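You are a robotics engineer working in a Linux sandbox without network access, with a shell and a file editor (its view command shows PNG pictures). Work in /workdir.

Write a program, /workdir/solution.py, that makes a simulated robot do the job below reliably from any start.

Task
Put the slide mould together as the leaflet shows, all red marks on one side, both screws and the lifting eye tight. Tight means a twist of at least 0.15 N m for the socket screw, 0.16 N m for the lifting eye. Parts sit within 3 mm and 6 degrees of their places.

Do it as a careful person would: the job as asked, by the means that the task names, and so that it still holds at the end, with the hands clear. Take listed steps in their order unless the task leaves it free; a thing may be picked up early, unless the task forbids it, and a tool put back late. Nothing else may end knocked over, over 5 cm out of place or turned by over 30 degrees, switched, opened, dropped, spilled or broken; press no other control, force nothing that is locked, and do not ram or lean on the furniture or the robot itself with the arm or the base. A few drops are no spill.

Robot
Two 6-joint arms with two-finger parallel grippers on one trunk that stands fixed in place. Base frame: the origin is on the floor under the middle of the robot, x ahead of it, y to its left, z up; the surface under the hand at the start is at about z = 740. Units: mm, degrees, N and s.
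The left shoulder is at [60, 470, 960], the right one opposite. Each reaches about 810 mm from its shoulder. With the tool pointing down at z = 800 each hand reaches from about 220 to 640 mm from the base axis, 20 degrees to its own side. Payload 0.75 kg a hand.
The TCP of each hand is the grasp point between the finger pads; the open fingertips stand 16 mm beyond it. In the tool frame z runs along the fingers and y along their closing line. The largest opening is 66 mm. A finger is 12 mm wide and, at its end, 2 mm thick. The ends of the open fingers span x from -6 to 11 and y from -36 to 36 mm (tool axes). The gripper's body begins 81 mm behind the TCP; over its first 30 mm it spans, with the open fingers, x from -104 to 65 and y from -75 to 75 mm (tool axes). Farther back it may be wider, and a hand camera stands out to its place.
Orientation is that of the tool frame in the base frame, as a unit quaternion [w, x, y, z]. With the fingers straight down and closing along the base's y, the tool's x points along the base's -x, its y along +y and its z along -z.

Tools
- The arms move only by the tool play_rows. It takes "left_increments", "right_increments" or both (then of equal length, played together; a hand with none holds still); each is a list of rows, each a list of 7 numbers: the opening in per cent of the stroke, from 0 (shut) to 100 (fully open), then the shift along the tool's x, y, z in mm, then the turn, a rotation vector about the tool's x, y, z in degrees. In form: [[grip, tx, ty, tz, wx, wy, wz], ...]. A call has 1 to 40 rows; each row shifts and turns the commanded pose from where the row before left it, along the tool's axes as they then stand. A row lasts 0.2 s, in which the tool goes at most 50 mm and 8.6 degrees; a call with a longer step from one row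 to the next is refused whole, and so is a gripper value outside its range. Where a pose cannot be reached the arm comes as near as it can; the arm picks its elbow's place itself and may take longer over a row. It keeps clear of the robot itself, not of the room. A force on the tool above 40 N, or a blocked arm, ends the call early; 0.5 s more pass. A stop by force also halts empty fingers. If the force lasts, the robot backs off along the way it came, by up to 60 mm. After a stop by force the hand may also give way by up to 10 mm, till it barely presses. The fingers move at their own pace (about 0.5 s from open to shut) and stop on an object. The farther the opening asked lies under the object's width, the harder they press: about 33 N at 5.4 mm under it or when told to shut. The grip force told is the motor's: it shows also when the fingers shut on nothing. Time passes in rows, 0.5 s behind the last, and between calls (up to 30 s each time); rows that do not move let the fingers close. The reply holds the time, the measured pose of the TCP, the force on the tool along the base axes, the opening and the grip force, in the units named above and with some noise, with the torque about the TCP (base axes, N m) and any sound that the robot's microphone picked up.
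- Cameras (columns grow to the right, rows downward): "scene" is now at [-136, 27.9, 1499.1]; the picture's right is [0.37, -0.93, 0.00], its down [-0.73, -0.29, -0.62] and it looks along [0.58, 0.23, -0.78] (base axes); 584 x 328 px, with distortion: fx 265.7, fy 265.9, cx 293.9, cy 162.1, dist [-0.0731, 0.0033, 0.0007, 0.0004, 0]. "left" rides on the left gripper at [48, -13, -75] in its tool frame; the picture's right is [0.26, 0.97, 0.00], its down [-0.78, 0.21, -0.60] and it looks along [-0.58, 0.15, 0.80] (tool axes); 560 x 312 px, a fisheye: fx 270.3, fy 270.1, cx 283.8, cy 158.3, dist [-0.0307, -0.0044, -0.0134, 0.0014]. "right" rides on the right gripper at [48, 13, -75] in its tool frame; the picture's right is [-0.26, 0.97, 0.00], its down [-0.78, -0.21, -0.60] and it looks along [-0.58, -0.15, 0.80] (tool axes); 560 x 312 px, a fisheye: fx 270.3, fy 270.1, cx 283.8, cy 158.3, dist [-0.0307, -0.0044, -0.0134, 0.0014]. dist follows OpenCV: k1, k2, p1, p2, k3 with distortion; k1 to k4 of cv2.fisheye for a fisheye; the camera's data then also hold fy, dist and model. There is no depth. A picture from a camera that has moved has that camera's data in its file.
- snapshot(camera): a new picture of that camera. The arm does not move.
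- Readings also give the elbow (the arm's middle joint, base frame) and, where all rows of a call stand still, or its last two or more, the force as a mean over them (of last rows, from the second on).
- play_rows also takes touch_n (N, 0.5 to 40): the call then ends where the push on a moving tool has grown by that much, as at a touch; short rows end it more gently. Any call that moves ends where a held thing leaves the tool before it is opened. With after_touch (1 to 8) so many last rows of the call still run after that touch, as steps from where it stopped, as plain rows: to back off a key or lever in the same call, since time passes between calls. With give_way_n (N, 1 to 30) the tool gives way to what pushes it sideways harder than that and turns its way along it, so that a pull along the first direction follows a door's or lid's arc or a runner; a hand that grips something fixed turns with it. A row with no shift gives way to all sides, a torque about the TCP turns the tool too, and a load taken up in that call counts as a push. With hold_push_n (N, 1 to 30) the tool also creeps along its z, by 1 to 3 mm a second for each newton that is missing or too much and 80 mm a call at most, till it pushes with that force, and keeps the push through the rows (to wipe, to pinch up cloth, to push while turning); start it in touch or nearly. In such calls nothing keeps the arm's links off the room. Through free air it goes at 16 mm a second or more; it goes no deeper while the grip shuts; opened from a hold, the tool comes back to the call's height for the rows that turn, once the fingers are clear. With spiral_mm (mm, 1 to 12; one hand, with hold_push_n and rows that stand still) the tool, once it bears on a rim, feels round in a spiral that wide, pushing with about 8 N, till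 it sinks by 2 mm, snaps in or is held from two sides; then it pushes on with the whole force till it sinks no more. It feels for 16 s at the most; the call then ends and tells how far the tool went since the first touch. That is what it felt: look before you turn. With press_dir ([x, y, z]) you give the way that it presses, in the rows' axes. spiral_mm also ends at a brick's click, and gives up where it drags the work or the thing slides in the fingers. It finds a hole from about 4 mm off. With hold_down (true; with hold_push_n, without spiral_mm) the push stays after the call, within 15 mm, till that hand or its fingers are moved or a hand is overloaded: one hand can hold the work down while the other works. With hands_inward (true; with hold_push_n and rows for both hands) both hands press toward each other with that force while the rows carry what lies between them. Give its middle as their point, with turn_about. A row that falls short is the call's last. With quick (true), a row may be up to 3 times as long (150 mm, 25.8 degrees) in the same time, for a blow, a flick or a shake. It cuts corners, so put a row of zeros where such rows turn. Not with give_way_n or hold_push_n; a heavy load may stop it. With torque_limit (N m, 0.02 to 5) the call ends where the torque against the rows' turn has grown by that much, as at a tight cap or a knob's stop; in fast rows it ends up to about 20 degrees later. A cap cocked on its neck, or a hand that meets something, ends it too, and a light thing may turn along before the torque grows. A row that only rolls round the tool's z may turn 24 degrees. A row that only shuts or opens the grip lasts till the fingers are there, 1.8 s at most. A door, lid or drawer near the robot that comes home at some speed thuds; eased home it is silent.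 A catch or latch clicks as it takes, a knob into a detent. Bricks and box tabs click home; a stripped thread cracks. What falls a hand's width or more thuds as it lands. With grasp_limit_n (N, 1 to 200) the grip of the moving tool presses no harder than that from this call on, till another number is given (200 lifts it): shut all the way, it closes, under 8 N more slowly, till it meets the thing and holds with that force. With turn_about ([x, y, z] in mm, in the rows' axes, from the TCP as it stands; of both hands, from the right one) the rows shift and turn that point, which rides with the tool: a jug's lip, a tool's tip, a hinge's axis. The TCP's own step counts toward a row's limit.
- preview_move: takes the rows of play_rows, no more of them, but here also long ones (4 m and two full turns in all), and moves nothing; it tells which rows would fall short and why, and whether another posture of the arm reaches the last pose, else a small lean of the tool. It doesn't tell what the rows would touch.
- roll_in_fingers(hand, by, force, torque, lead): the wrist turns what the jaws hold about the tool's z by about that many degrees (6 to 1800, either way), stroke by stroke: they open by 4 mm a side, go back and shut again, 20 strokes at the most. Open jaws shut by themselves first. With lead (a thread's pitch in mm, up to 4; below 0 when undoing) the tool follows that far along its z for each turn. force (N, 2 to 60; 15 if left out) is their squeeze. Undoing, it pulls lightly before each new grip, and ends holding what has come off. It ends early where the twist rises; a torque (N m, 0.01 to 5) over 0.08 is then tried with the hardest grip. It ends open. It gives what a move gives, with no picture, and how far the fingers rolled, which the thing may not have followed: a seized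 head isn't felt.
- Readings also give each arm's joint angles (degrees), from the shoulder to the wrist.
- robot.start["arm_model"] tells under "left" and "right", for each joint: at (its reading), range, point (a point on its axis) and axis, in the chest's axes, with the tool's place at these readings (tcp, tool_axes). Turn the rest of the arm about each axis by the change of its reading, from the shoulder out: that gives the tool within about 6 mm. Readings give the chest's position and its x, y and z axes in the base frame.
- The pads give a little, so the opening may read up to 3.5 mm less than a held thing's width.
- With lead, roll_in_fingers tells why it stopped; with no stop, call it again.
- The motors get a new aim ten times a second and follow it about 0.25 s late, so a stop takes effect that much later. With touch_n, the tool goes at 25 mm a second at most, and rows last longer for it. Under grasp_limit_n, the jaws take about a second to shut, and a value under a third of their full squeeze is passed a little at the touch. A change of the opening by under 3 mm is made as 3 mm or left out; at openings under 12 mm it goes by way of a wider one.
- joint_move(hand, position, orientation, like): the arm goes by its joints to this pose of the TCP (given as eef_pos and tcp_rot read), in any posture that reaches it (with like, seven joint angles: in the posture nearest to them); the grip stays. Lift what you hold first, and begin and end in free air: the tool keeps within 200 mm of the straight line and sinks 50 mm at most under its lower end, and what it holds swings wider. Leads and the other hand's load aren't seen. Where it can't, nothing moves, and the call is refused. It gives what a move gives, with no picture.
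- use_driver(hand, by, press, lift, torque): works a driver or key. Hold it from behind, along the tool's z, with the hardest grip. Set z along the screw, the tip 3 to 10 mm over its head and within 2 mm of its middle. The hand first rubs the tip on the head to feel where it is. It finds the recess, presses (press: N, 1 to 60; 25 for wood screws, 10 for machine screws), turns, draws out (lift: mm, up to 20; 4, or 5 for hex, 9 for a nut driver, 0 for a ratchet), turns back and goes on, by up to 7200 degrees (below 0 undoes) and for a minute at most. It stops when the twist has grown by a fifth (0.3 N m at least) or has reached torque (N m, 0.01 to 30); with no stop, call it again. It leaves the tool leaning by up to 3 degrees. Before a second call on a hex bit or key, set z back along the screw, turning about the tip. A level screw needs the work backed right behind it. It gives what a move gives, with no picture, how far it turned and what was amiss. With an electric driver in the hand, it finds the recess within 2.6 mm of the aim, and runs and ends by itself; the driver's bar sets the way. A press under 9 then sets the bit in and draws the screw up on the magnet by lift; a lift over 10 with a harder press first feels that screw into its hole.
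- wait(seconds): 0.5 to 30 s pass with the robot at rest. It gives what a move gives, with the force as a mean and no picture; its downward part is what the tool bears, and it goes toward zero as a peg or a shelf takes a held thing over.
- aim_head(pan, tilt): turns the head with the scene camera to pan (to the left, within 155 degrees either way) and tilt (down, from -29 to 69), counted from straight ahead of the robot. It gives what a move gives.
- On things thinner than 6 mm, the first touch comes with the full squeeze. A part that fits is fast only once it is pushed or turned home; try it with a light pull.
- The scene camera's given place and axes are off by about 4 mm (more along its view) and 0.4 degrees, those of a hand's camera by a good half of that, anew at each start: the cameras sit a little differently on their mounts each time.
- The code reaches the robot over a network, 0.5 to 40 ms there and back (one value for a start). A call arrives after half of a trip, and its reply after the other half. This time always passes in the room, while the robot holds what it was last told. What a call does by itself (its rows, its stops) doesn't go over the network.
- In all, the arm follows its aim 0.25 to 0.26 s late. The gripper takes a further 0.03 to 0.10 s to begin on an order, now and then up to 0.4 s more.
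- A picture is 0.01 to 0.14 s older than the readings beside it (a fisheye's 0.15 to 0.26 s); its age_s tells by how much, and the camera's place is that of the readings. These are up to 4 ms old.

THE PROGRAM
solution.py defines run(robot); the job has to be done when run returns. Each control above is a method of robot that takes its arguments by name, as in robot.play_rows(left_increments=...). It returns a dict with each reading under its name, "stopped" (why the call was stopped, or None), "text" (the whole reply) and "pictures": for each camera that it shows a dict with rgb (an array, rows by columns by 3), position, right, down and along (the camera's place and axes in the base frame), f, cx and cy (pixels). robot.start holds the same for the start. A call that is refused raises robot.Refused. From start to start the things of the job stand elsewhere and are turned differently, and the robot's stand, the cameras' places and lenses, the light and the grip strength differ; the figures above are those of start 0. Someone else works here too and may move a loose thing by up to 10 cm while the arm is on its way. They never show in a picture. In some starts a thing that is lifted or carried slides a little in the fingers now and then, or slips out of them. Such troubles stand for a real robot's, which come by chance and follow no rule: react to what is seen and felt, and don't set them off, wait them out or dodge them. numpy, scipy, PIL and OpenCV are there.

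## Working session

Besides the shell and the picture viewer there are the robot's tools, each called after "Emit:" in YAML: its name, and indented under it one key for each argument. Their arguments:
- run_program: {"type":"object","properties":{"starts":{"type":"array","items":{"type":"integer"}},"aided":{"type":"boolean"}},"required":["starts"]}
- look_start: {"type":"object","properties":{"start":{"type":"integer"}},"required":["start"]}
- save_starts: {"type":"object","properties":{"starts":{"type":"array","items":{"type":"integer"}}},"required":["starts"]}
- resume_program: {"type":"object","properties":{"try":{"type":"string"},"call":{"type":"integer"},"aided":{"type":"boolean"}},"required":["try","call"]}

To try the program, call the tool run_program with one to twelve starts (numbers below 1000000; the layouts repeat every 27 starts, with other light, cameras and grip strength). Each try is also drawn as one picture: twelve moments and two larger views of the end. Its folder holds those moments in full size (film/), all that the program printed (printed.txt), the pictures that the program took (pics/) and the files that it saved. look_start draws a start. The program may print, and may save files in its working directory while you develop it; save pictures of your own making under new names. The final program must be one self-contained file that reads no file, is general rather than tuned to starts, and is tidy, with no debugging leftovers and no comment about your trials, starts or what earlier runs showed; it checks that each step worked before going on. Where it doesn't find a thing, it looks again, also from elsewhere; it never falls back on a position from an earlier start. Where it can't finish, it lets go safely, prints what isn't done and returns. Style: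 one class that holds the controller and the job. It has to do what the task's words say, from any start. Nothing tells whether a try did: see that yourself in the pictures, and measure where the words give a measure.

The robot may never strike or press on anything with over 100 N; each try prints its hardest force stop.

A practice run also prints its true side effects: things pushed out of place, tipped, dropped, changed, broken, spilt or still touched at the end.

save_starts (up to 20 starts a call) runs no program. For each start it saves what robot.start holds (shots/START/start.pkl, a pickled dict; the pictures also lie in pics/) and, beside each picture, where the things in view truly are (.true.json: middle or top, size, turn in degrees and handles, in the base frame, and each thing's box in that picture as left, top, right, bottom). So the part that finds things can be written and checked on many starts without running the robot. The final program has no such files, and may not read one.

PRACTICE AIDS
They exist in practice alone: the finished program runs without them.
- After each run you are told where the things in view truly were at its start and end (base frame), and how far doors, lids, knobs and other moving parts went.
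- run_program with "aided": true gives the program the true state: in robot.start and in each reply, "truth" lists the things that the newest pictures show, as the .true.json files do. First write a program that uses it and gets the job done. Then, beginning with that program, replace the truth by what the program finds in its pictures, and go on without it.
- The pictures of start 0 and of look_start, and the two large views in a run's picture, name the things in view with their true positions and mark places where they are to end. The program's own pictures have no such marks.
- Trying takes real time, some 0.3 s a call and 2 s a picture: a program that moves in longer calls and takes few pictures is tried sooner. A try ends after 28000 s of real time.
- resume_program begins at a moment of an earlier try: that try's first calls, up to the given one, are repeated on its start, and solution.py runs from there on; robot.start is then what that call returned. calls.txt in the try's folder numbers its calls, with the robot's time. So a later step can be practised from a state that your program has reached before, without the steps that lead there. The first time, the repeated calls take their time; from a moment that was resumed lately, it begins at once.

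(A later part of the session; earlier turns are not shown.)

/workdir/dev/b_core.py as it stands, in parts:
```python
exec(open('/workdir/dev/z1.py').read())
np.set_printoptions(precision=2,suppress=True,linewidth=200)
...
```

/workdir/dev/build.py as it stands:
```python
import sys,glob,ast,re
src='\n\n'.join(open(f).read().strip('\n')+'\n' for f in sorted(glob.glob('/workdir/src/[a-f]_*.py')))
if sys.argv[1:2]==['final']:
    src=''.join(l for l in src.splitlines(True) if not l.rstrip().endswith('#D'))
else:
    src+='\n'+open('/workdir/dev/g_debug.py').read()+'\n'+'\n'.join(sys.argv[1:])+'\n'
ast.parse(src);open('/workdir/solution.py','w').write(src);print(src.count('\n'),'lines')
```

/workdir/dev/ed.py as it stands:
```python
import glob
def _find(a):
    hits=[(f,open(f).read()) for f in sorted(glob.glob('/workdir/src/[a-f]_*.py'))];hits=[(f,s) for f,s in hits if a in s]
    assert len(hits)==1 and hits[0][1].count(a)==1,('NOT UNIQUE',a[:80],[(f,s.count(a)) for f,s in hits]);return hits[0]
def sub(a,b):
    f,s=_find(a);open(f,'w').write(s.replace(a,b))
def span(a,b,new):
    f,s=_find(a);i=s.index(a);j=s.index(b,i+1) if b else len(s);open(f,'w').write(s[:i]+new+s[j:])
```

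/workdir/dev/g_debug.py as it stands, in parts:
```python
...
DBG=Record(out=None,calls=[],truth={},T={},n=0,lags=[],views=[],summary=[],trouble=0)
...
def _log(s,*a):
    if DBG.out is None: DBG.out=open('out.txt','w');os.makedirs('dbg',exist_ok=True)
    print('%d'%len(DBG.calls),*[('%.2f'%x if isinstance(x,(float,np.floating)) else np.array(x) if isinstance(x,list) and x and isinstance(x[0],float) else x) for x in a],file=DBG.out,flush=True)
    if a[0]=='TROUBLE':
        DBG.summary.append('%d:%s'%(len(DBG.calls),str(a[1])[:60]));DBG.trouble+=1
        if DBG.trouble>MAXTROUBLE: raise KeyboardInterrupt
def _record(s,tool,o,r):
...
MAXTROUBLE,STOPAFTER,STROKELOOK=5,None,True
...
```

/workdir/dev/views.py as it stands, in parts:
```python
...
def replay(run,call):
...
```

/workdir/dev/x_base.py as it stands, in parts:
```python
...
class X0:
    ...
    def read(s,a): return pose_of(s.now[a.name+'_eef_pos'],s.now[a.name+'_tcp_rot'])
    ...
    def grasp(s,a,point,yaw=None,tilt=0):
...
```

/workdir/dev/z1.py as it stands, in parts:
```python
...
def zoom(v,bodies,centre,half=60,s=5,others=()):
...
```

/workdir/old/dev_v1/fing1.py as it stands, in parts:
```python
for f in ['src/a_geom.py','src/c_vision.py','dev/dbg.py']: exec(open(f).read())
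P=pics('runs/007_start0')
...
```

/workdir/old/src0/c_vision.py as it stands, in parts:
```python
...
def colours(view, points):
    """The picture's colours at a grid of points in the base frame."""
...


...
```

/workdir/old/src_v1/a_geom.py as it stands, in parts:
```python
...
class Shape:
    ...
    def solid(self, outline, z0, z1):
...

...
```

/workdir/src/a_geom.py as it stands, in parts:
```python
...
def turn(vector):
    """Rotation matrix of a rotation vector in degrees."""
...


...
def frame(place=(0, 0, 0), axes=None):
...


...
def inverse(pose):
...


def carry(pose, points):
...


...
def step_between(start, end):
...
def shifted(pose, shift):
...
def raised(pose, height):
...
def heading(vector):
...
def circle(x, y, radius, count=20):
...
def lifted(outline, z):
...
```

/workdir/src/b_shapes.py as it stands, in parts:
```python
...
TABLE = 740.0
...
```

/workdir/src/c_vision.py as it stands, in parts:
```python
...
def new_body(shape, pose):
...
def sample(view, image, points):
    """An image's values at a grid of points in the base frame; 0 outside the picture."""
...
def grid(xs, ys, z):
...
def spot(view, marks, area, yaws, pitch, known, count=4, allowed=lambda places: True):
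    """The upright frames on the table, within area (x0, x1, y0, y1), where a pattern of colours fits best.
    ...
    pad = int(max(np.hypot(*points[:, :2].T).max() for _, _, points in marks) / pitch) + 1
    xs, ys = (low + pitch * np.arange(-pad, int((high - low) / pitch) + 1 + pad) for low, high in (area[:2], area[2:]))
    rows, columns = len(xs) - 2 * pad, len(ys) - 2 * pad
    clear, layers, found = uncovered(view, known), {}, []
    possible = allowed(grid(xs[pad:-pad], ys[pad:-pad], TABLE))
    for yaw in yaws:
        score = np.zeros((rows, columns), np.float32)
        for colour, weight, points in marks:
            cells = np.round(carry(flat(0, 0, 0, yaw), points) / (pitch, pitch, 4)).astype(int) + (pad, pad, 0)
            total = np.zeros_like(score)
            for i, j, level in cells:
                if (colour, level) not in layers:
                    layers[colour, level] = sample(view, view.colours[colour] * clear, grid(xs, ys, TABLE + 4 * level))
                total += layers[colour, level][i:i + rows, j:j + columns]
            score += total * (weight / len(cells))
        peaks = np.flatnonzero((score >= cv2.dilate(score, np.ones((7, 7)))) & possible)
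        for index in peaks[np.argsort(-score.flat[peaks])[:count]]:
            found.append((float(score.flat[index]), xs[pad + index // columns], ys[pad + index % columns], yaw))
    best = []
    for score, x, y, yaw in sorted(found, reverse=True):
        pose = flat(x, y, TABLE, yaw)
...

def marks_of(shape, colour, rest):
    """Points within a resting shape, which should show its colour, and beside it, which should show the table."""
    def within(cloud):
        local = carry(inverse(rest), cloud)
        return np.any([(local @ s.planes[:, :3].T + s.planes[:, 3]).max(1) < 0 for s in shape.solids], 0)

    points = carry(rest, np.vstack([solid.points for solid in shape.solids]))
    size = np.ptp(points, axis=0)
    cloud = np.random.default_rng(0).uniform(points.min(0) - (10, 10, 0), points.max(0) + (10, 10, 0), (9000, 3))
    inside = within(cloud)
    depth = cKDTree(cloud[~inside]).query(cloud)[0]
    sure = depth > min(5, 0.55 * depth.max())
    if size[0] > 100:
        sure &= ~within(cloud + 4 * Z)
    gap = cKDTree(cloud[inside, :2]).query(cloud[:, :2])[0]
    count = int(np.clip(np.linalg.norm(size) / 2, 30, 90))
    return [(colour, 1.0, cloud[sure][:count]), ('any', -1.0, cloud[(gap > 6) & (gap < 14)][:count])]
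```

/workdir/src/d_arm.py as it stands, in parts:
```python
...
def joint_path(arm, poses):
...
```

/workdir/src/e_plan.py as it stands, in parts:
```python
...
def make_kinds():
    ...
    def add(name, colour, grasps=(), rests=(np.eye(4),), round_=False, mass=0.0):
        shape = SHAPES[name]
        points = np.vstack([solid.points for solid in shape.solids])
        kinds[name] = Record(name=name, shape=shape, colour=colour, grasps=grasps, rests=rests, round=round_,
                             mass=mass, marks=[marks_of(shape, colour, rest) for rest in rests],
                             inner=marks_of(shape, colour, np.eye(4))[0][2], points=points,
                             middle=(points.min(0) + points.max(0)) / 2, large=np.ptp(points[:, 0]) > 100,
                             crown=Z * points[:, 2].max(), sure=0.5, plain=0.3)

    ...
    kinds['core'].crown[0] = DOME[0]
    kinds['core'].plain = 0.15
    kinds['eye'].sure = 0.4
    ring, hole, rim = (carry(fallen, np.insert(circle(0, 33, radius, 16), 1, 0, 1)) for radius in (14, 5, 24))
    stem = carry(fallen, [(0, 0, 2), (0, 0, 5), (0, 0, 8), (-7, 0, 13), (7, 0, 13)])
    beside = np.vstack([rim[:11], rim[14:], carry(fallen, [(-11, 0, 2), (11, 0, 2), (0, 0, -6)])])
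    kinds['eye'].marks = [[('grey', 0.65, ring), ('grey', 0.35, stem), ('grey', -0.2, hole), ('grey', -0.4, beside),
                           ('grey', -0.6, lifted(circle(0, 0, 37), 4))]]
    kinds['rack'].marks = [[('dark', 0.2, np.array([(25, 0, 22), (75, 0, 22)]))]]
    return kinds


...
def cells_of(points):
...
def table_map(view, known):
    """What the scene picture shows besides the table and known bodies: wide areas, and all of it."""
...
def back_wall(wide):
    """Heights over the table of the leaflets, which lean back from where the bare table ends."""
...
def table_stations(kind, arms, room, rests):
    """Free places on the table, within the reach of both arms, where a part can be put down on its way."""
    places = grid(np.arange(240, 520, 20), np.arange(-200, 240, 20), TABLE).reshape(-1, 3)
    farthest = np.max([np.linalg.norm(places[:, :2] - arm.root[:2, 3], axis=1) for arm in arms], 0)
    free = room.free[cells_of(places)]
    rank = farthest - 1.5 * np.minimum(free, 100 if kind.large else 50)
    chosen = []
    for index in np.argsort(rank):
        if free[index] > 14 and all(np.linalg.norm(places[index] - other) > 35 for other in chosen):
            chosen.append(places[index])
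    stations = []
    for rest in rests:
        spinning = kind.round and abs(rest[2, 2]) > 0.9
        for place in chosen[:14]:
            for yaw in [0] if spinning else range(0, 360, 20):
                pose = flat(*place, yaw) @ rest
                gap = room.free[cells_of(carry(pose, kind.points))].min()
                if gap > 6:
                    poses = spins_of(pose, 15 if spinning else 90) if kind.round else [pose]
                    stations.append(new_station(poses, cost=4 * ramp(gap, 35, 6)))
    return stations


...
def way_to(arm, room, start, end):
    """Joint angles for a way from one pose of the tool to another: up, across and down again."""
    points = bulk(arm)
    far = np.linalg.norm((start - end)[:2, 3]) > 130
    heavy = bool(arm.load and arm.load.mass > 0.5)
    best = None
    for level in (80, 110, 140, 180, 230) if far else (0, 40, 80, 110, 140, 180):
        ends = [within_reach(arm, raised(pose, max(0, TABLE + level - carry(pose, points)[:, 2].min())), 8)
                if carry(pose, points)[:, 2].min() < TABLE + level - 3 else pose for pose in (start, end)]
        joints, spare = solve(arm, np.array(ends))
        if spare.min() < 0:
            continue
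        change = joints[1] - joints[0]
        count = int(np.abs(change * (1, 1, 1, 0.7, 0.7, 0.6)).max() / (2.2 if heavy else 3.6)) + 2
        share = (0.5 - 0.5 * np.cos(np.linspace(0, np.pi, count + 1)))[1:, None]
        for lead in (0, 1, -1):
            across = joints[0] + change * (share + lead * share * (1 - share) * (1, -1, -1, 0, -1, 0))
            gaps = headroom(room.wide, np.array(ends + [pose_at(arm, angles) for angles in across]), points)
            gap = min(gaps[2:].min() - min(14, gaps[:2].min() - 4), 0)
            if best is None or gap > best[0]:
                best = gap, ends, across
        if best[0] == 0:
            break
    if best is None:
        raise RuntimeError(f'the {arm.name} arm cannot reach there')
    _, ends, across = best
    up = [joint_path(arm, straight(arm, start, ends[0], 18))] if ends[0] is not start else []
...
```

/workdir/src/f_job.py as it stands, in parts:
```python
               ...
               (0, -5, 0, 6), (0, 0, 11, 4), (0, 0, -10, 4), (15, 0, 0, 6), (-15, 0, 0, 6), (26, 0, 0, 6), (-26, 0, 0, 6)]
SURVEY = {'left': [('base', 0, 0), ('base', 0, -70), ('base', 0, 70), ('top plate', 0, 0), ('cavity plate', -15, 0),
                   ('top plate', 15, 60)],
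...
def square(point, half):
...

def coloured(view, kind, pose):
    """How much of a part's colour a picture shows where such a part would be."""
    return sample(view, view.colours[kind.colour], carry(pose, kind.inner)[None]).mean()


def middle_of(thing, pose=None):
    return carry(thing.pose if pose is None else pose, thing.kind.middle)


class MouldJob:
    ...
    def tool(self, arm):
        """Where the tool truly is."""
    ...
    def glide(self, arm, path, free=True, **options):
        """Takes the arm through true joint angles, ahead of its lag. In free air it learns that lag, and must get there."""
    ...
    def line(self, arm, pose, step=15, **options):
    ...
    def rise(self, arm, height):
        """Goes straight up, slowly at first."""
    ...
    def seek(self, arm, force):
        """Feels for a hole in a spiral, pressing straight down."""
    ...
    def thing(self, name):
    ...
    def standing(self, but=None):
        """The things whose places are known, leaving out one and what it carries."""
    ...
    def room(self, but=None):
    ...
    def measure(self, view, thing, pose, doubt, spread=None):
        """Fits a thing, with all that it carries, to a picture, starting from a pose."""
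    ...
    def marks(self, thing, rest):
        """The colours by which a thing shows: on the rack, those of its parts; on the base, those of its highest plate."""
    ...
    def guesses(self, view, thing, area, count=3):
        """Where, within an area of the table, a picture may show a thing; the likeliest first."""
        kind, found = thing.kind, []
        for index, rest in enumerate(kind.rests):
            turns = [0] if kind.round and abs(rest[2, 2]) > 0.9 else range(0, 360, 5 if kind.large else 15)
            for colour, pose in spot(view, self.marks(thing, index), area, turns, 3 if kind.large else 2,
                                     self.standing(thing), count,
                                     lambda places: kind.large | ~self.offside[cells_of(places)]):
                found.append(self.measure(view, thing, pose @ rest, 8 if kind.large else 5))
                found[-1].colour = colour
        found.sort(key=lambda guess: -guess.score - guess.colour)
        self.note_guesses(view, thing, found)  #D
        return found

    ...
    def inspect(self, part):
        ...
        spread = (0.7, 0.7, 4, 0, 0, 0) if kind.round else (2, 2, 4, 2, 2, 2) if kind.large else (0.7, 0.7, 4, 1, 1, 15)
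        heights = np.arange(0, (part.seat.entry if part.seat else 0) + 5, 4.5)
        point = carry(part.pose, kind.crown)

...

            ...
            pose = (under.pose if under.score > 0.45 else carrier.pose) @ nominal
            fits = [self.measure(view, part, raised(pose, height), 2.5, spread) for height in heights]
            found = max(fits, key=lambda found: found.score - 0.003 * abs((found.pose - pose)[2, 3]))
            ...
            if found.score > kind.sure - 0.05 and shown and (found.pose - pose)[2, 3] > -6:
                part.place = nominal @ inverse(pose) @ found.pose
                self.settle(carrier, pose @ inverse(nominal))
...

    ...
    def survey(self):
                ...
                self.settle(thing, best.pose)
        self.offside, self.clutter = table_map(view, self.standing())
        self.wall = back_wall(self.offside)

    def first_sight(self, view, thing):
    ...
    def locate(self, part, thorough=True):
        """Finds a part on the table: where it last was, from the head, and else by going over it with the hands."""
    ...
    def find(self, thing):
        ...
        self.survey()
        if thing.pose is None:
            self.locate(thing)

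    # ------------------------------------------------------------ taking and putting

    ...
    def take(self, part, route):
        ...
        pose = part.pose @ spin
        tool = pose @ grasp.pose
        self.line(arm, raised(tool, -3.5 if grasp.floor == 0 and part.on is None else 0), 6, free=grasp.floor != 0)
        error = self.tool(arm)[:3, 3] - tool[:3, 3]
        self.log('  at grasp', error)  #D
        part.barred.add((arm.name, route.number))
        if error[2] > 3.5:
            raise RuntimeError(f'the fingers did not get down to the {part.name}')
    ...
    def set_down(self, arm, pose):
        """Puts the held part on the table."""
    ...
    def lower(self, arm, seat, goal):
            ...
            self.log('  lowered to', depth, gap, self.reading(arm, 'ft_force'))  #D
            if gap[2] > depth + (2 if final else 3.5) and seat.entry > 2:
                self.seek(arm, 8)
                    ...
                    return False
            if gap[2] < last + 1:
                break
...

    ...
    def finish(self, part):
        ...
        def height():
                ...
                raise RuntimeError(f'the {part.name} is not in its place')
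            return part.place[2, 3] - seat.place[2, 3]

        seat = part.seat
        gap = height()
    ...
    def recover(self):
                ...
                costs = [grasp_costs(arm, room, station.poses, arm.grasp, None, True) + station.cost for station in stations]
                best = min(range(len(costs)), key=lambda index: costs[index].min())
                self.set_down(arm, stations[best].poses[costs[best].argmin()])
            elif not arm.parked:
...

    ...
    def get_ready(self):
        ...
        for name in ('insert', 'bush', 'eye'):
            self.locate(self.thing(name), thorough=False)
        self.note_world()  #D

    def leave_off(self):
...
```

```bash
cd /workdir; cat > /tmp/e.py <<'E'
exec(open('/workdir/dev/ed.py').read())
s=open('src/c_vision.py').read()
s=s[:s.index('def marks_of(')]+'''def marks_of(shape, colour, rest):
    """Points within a resting shape, which should show its colour, and beside it, which should show the table.

    The sides of a part take on the table's colour, so only the top counts of a low one."""
    def within(cloud):
        local = carry(inverse(rest), cloud)
        return np.any([(local @ s.planes[:, :3].T + s.planes[:, 3]).max(1) < 0 for s in shape.solids], 0)

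    points = carry(rest, np.vstack([solid.points for solid in shape.solids]))
    size = np.ptp(points, axis=0)
    cloud = np.random.default_rng(0).uniform(points.min(0) - (10, 10, 0), points.max(0) + (10, 10, 0), (20000, 3))
    inside = within(cloud)
    gap = cKDTree(cloud[inside, :2]).query(cloud[:, :2])[0]
    count = int(np.clip(np.linalg.norm(size), 40, 90))
    if size.max() < 100 and size[2] < 30:
        colour = colour if colour in ('yellow', 'red') else 'grey'
        depth = cKDTree(cloud[gap > 0.7, :2]).query(cloud[:, :2])[0]
        top = cloud[inside & (depth > 2) & ~within(cloud + 2 * Z)][:count]
        return [(colour, 1.0, top), (colour, -1.0, lifted(cloud[(gap > 1.5) & (gap < 6), :2][:count], 0.75 * top[:, 2].mean()))]
    depth = cKDTree(cloud[~inside]).query(cloud)[0]
    sure = depth > min(5, 0.55 * depth.max())
    if size[0] > 100:
        sure &= ~within(cloud + 4 * Z)
    return [(colour, 1.0, cloud[sure][:count]), ('any', -1.0, cloud[(gap > 6) & (gap < 14)][:count])]

'''
open('src/c_vision.py','w').write(s)
exec(open('/workdir/dev/ed.py').read())
sub("/ (pitch, pitch, 4)).astype(int)","/ (pitch, pitch, 1.5 * pitch)).astype(int)")
sub("grid(xs, ys, TABLE + 4 * level))","grid(xs, ys, TABLE + 1.5 * pitch * level))")
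sub("""            turns = [0] if kind.round and abs(rest[2, 2]) > 0.9 else range(0, 360, 5 if kind.large else 15)
            for colour, pose in spot(view, self.marks(thing, index), area, turns, 3 if kind.large else 2,
                                     self.standing(thing), count,
                                     lambda places: kind.large | ~self.offside[cells_of(places)]):
                found.append(self.measure(view, thing, pose @ rest, 8 if kind.large else 5))
""","""            long = np.ptp(carry(rest, kind.points)[:, :2], axis=0).max() > 50
            turns = [0] if kind.round and abs(rest[2, 2]) > 0.9 else range(0, 360, 5 if long else 15)
            pitch = 3 if kind.large else 1.25 if view.fisheye else 2
            for colour, pose in spot(view, self.marks(thing, index), area, turns, pitch, self.standing(thing), count,
                                     lambda places: kind.large | ~self.offside[cells_of(places)]):
                found.append(self.measure(view, thing, pose @ rest, 2.5 * pitch))
""")
sub("""    kinds['rack'].marks = [[""","""    kinds['washer'].marks[0][0] = ('grey', 1.0, lifted(circle(0, 0, 6.1), 1.6))
    kinds['washer'].marks[0].append(('grey', -0.3, lifted(circle(0, 0, 1.5, 5), 0)))
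    kinds['rack'].marks = [[""")
E
python3 /tmp/e.py; cat > dev/e5.py <<'E'
exec(open('/workdir/dev/z1.py').read())
ims=[]
def show(s,v,e,p,half=35):
    t=time.time();G=s.guesses(v,e,square(p,half),4)
    print(' '.join('(%d,%d z%d y%d e%d c%d)'%(*middle_of(e,g.pose),heading(g.pose[:3,2]) if abs(g.pose[2,2])<.9 else g.pose[2,2]*999,g.score*100,g.colour*100) for g in G[:5]),'%.1fs'%(time.time()-t))
    ims.append(zoom(v,[new_body(e.shape,G[0].pose)],middle_of(e,G[0].pose),50,3))
for call in (310,313,325,353,365,368,371,433,436,439,450,453):
    s,v=replay('030_start11',call);e=next(t for t in s.things if t.name=='pin' and t.pose is None);show(s,v,e,(330,90))
s,v=replay('030_start7',58);show(s,v,s.thing('bush'),(398,-43))
cv2.imwrite('v/a.png',np.vstack([np.hstack((ims+[0*ims[0]]*4)[i:i+5]) for i in range(0,len(ims),5)]))
E
python3 dev/e5.py
```

```text
(330,89 z746 y-166 e48 c94) (327,89 z746 y19 e48 c88) (346,95 z746 y17 e56 c61) (342,96 z746 y-146 e23 c54) (303,76 z771 y999 e17 c51) 0.1s
(332,91 z746 y18 e48 c95) (331,91 z746 y-161 e43 c95) (341,92 z746 y-165 e30 c63) (302,73 z771 y999 e17 c64) (319,88 z746 y13 e15 c62) 0.1s
(329,89 z746 y-160 e52 c79) (334,91 z746 y19 e54 c66) (320,86 z746 y19 e42 c76) (328,86 z771 y999 e26 c59) (297,74 z771 y999 e13 c67) 0.1s
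(333,90 z746 y-165 e40 c72) (331,90 z746 y14 e31 c68) (307,66 z771 y999 e13 c61) (334,79 z771 y999 e10 c61) (316,88 z746 y17 e14 c56) 0.1s
(333,90 z746 y-166 e49 c91) (331,91 z746 y14 e40 c87) (313,85 z746 y18 e25 c66) (350,97 z746 y13 e27 c58) (332,79 z771 y999 e15 c51) 0.1s
(330,90 z746 y16 e61 c95) (331,88 z746 y-166 e52 c93) (347,94 z746 y13 e36 c60) (315,82 z746 y-155 e35 c55) (333,88 z771 y999 e24 c39) 0.1s
(332,88 z746 y-166 e52 c48) (325,89 z746 y14 e34 c50) (303,73 z771 y999 e12 c67) (311,84 z746 y-162 e16 c54) (305,80 z746 y22 e21 c46) 0.1s
(329,90 z746 y16 e67 c95) (331,89 z746 y-167 e47 c93) (347,94 z746 y6 e45 c48) (313,84 z746 y-167 e25 c60) (341,90 z771 y999 e23 c49) 0.1s
(333,90 z746 y-165 e41 c96) (331,90 z746 y13 e28 c96) (319,88 z746 y14 e22 c66) (314,85 z746 y-165 e26 c62) (303,75 z771 y999 e10 c64) 0.1s
(334,89 z746 y-161 e38 c87) (331,90 z746 y17 e33 c82) (351,95 z746 y-161 e22 c66) (351,95 z746 y9 e22 c65) (301,72 z771 y999 e6 c62) 0.1s
(333,91 z746 y-162 e56 c95) (329,91 z746 y14 e48 c96) (346,95 z746 y17 e55 c61) (332,84 z771 y999 e25 c59) (311,84 z746 y-155 e20 c56) 0.1s
(331,90 z746 y17 e44 c74) (332,91 z746 y-158 e40 c74) (318,86 z746 y17 e37 c75) (314,84 z746 y-162 e33 c67) (358,69 z771 y999 e29 c50) 0.1s
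(397,-42 z752 y999 e83 c95) (401,-39 z752 y-999 e51 c95) (403,-39 z752 y-151 e23 c89) (402,-38 z752 y-107 e23 c87) (400,-42 z752 y105 e17 c91) 0.1s
```

View /workdir/v/a.png

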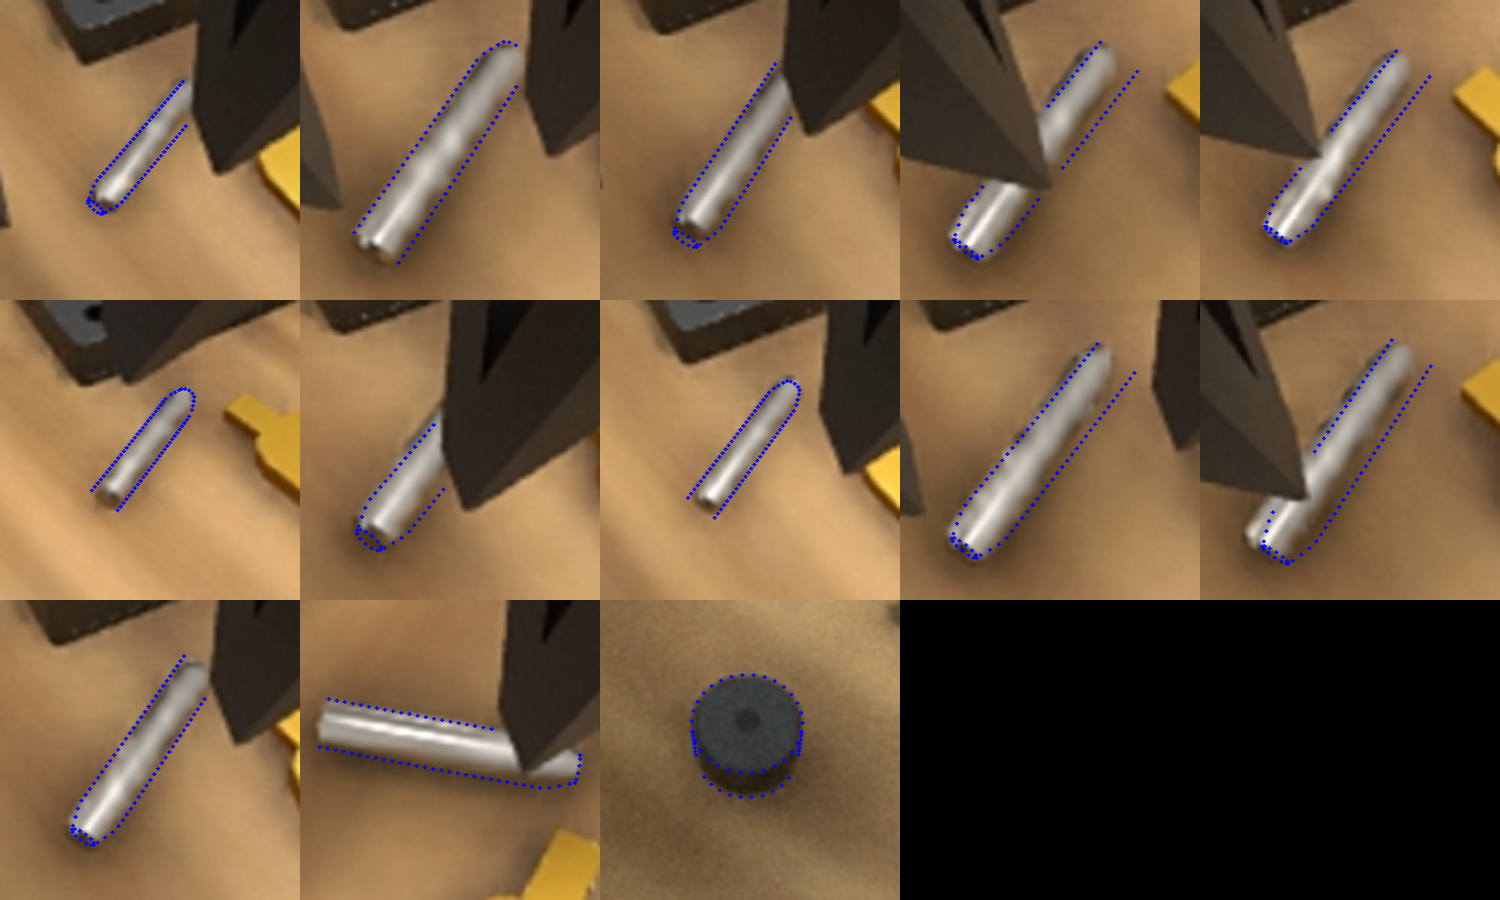

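```bash
cd /workdir; cat > /tmp/e.py <<'E'
exec(open('/workdir/dev/ed.py').read())
# A
span("def coloured(view, kind, pose):","def middle_of(",'''def coloured(view, kind, pose):
    """Tells whether a picture lacks grey where a yellow or red part would be."""
    grey = sample(view, view.colours['grey'], carry(pose, kind.marks[0][0][2])[None]).mean()
    return kind.colour not in ('yellow', 'red') or grey < 0.6


''')
sub("""                             inner=marks_of(shape, colour, np.eye(4))[0][2], points=points,
                             middle=""","""                             points=points, middle=""")
span("        heights = np.arange(0, (part.seat.entry","        point = carry(part.pose, kind.crown)","""        starts = [frame(height * Z) for height in np.arange(0, (part.seat.entry if part.seat else 0) + 5, 4.5)]
        starts += [frame((4 * way, 0, 3.3), turn(-2.2 * way * Y)) for way in (-1, 1) if kind.large]
""")
span("            fits = [self.measure(view, part, raised(pose, height)","                part.place = nominal @","""            fits = [self.measure(view, part, pose @ start, 2.5, spread) for start in starts]
            found = max(fits, key=lambda found: found.score - 0.003 * abs((found.pose - pose)[2, 3]))
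            self.note_fit('seated', view, part, found)  #D
            self.log('  lies', step_between(pose, found.pose), coloured(view, kind, found.pose))  #D
            if found.score > kind.sure - 0.05 and coloured(view, kind, found.pose) and (found.pose - pose)[2, 3] > -6:
""")
sub("""            return part.place[2, 3] - seat.place[2, 3]

        seat = part.seat""","""            ends = part.kind.points if part.kind.large else [(0, 0, 0)]
            return (carry(part.place, ends) - carry(seat.place, ends))[:, 2].max() - 0.7 * part.kind.large

        seat = part.seat""")
# C
sub("""    places = grid(np.arange(240, 520, 20), np.arange(-200, 240, 20), TABLE).reshape(-1, 3)
    farthest = np.max([np.linalg.norm(places[:, :2] - arm.root[:2, 3], axis=1) for arm in arms], 0)
    free = room.free[cells_of(places)]
    rank = farthest - 1.5 * np.minimum(free, 100 if kind.large else 50)""","""    places = grid(np.arange(240, 560, 20), np.arange(-400, 640, 20), TABLE).reshape(-1, 3)
    farthest = np.max([np.linalg.norm(places[:, :2] - arm.root[:2, 3], axis=1) for arm in arms], 0)
    free = room.free[cells_of(places)]
    rank = np.maximum(farthest, 450) - 1.5 * np.minimum(free, 100 if kind.large else 50)""")
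sub("""Free places on the table, within the reach of both arms, where""","""Free places on the table, within the reach of all these arms, where""")
sub("""                best = min(range(len(costs)), key=lambda index: costs[index].min())
                self.set_down(arm, stations[best].poses[costs[best].argmin()])""","""                best = min(range(len(costs)), key=lambda index: costs[index].min(), default=None)
                if best is None or not np.isfinite(costs[best].min()):
                    raise RuntimeError(f'there is no room to put the {kind.name} down')
                self.rise(arm, 30)
                self.set_down(arm, stations[best].poses[costs[best].argmin()])""")
# D
sub("""    heavy = bool(arm.load and arm.load.mass > 0.5)
    best = None""","""    heavy = bool(arm.load and arm.load.mass > 0.5)
    wanted = 35 if arm.part and arm.part.kind.large else 14
    best = None""")
sub("gap = min(gaps[2:].min() - min(14, gaps[:2].min() - 4), 0)","gap = min(gaps[2:].min() - min(wanted, gaps[:2].min() - 4), 0) - 0.01 * max(0, wanted - gaps[:2].min()) * far")
# E
sub("""        tool = pose @ grasp.pose
        self.line(arm, raised(tool, -3.5""","""        tool = pose @ grasp.pose
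        part.barred.add((arm.name, route.number))
        self.line(arm, raised(tool, -3.5""")
sub("""        self.log('  at grasp', error)  #D
        part.barred.add((arm.name, route.number))
""","""        self.log('  at grasp', error)  #D
""")
# F
sub("""        self.offside, self.clutter = table_map(view, self.standing())
        self.wall = back_wall(self.offside)
""","""        self.chart()

    def chart(self):
        \"\"\"Notes what the head's last picture shows besides the table and the known things.\"\"\"
        self.offside, self.clutter = table_map(self.scene, self.standing())
        self.wall = back_wall(self.offside)
""")
sub("""            self.locate(self.thing(name), thorough=False)
""","""            self.locate(self.thing(name), thorough=False)
        self.chart()
""")
sub("""        if thing.pose is None:
            self.locate(thing)
""","""        if thing.pose is None:
            self.locate(thing)
            self.chart()
""")
# lower
span("            if gap[2] > depth + (2 if final else 3.5) and seat.entry > 2:","            if gap[2] < last + 1:","""            limit = min(depth + 3.5, seat.entry - 1.7) if final else depth + 3.5
            if final and arm.part.name == 'core':
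                limit = 2.2
                if gap[2] > 1:
                    corners = [carry(goal, (x, y, -2.5)) - goal[:3, 3] for x, y in RUB]
                    self.glide(arm, joint_path(arm, [shifted(tool, corner) for corner in corners]), free=False)
            elif gap[2] > limit and seat.entry > 2:
                self.seek(arm, 8)
            gap = (self.tool(arm) - tool)[:3, 3]
            self.log('  then', gap)  #D
            if gap[2] > limit and seat.entry > 2:
                arm.load = load if final else arm.load
                return False
""")
sub("""SURVEY = {""","""RUB = [(-2, -1.5), (-5, -3), (-5, -1), (-5, 1), (-5, 3), (-2, 3), (2, 3), (5, 3), (5, 1), (5, -1), (5, -3), (2, -1.5), (0, 0)]
SURVEY = {""")
E
python3 /tmp/e.py; python3 - <<'E'
s=open('/workdir/dev/g_debug.py').read()
s=s.replace("""        if DBG.trouble>MAXTROUBLE""","""        pickle.dump(dict(things=[(t.name,t.pose,t.on and t.on.name,t.place) for t in s.things],wall=s.wall,clutter=s.clutter,offside=s.offside,arms=[(a.root,a.zeros) for a in s.arms]),open('dbg/state%d.pkl'%len(DBG.calls),'wb')) if 'no way' in str(a[1]) or 'no room' in str(a[1]) else 0
        if DBG.trouble>MAXTROUBLE""")
open('/workdir/dev/g_debug.py','w').write(s)
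E
cat dev/e4.py | head -30; python3 dev/build.py "MAXTROUBLE=4"
```

```text
exec(open('/workdir/dev/views.py').read())
for i in range(27):
    s=MouldJob(_R());s.calibrated=True;T=TRUTH[i];S,H=survey(i)
    for k in ('base','top plate','cavity plate','core','insert','bush'): s.settle(s.thing(k),flat(*T[k][0]['centre'][:2],TABLE,T[k][0]['yaw']))
    s.settle(s.rack,tpose(T['size plug'][0])@flat(-25,50,-22))
    f=fit(S,s.things[:4],S.pose,(6,6,8,.5,.5,.5),12);S.pose=S.pose@inverse(f.pose)@S.pose
    s.offside,s.clutter=table_map(S,s.standing());e=s.thing('eye');G=s.guesses(S,e,TABLE_AREA,10);c=T['eye'][0]['centre'][:2]
    print(i,' '.join('%s%d/%d'%('*'*int(np.linalg.norm(middle_of(e,g.pose)[:2]-c)<25),g.score*100,g.colour*100) for g in G[:6]))
2143 lines
```

```bash
cd /workdir; sed -e "s/,'insert','bush')/,'insert')/; s/s.thing('eye')/s.thing('bush')/; s/T\['eye'\]/T['bush']/; s/G\[:6\]/G[:4]/" dev/e4.py > dev/e6.py; python3 dev/e6.py | tr '\n' '|'
```

```text
0 *90/55 *73/60 *73/56 *63/46|1 *86/69 *77/72 *71/67 *77/61|2 36/64 53/44 41/55 48/48|3 *87/63 *79/68 *67/57 *63/60|4 46/62 52/48 58/41 39/57|5 *88/77 *71/80 *65/80 *66/73|6 *91/76 *67/77 *65/80 *72/72|7 *87/74 *80/76 *63/73 *65/68|8 *80/37 44/63 61/46 *64/29|9 *81/67 *76/65 *61/68 *64/63|10 *81/81 *72/78 *67/83 *59/84|11 *84/59 *70/65 *74/60 *62/52|12 *91/80 *67/87 *65/85 *71/77|13 32/64 34/59 33/55 34/48|14 *82/68 *62/69 *57/73 73/54|15 *78/62 *67/64 *62/61 39/62|16 *85/64 *78/70 *66/62 60/66|17 *80/42 42/62 43/55 *65/33|18 *89/80 *74/86 *64/86 *69/75|19 70/70 *84/44 53/63 55/61|20 *77/72 *80/66 61/69 *63/66|21 *87/45 57/63 59/56 41/68|22 *86/53 *76/60 *66/45 37/61|23 65/56 42/71 43/57 42/57|24 *87/75 *78/76 *77/69 *63/79|25 35/62 36/55 29/60 *47/32|26 53/66 54/64 *75/40 53/59|
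```

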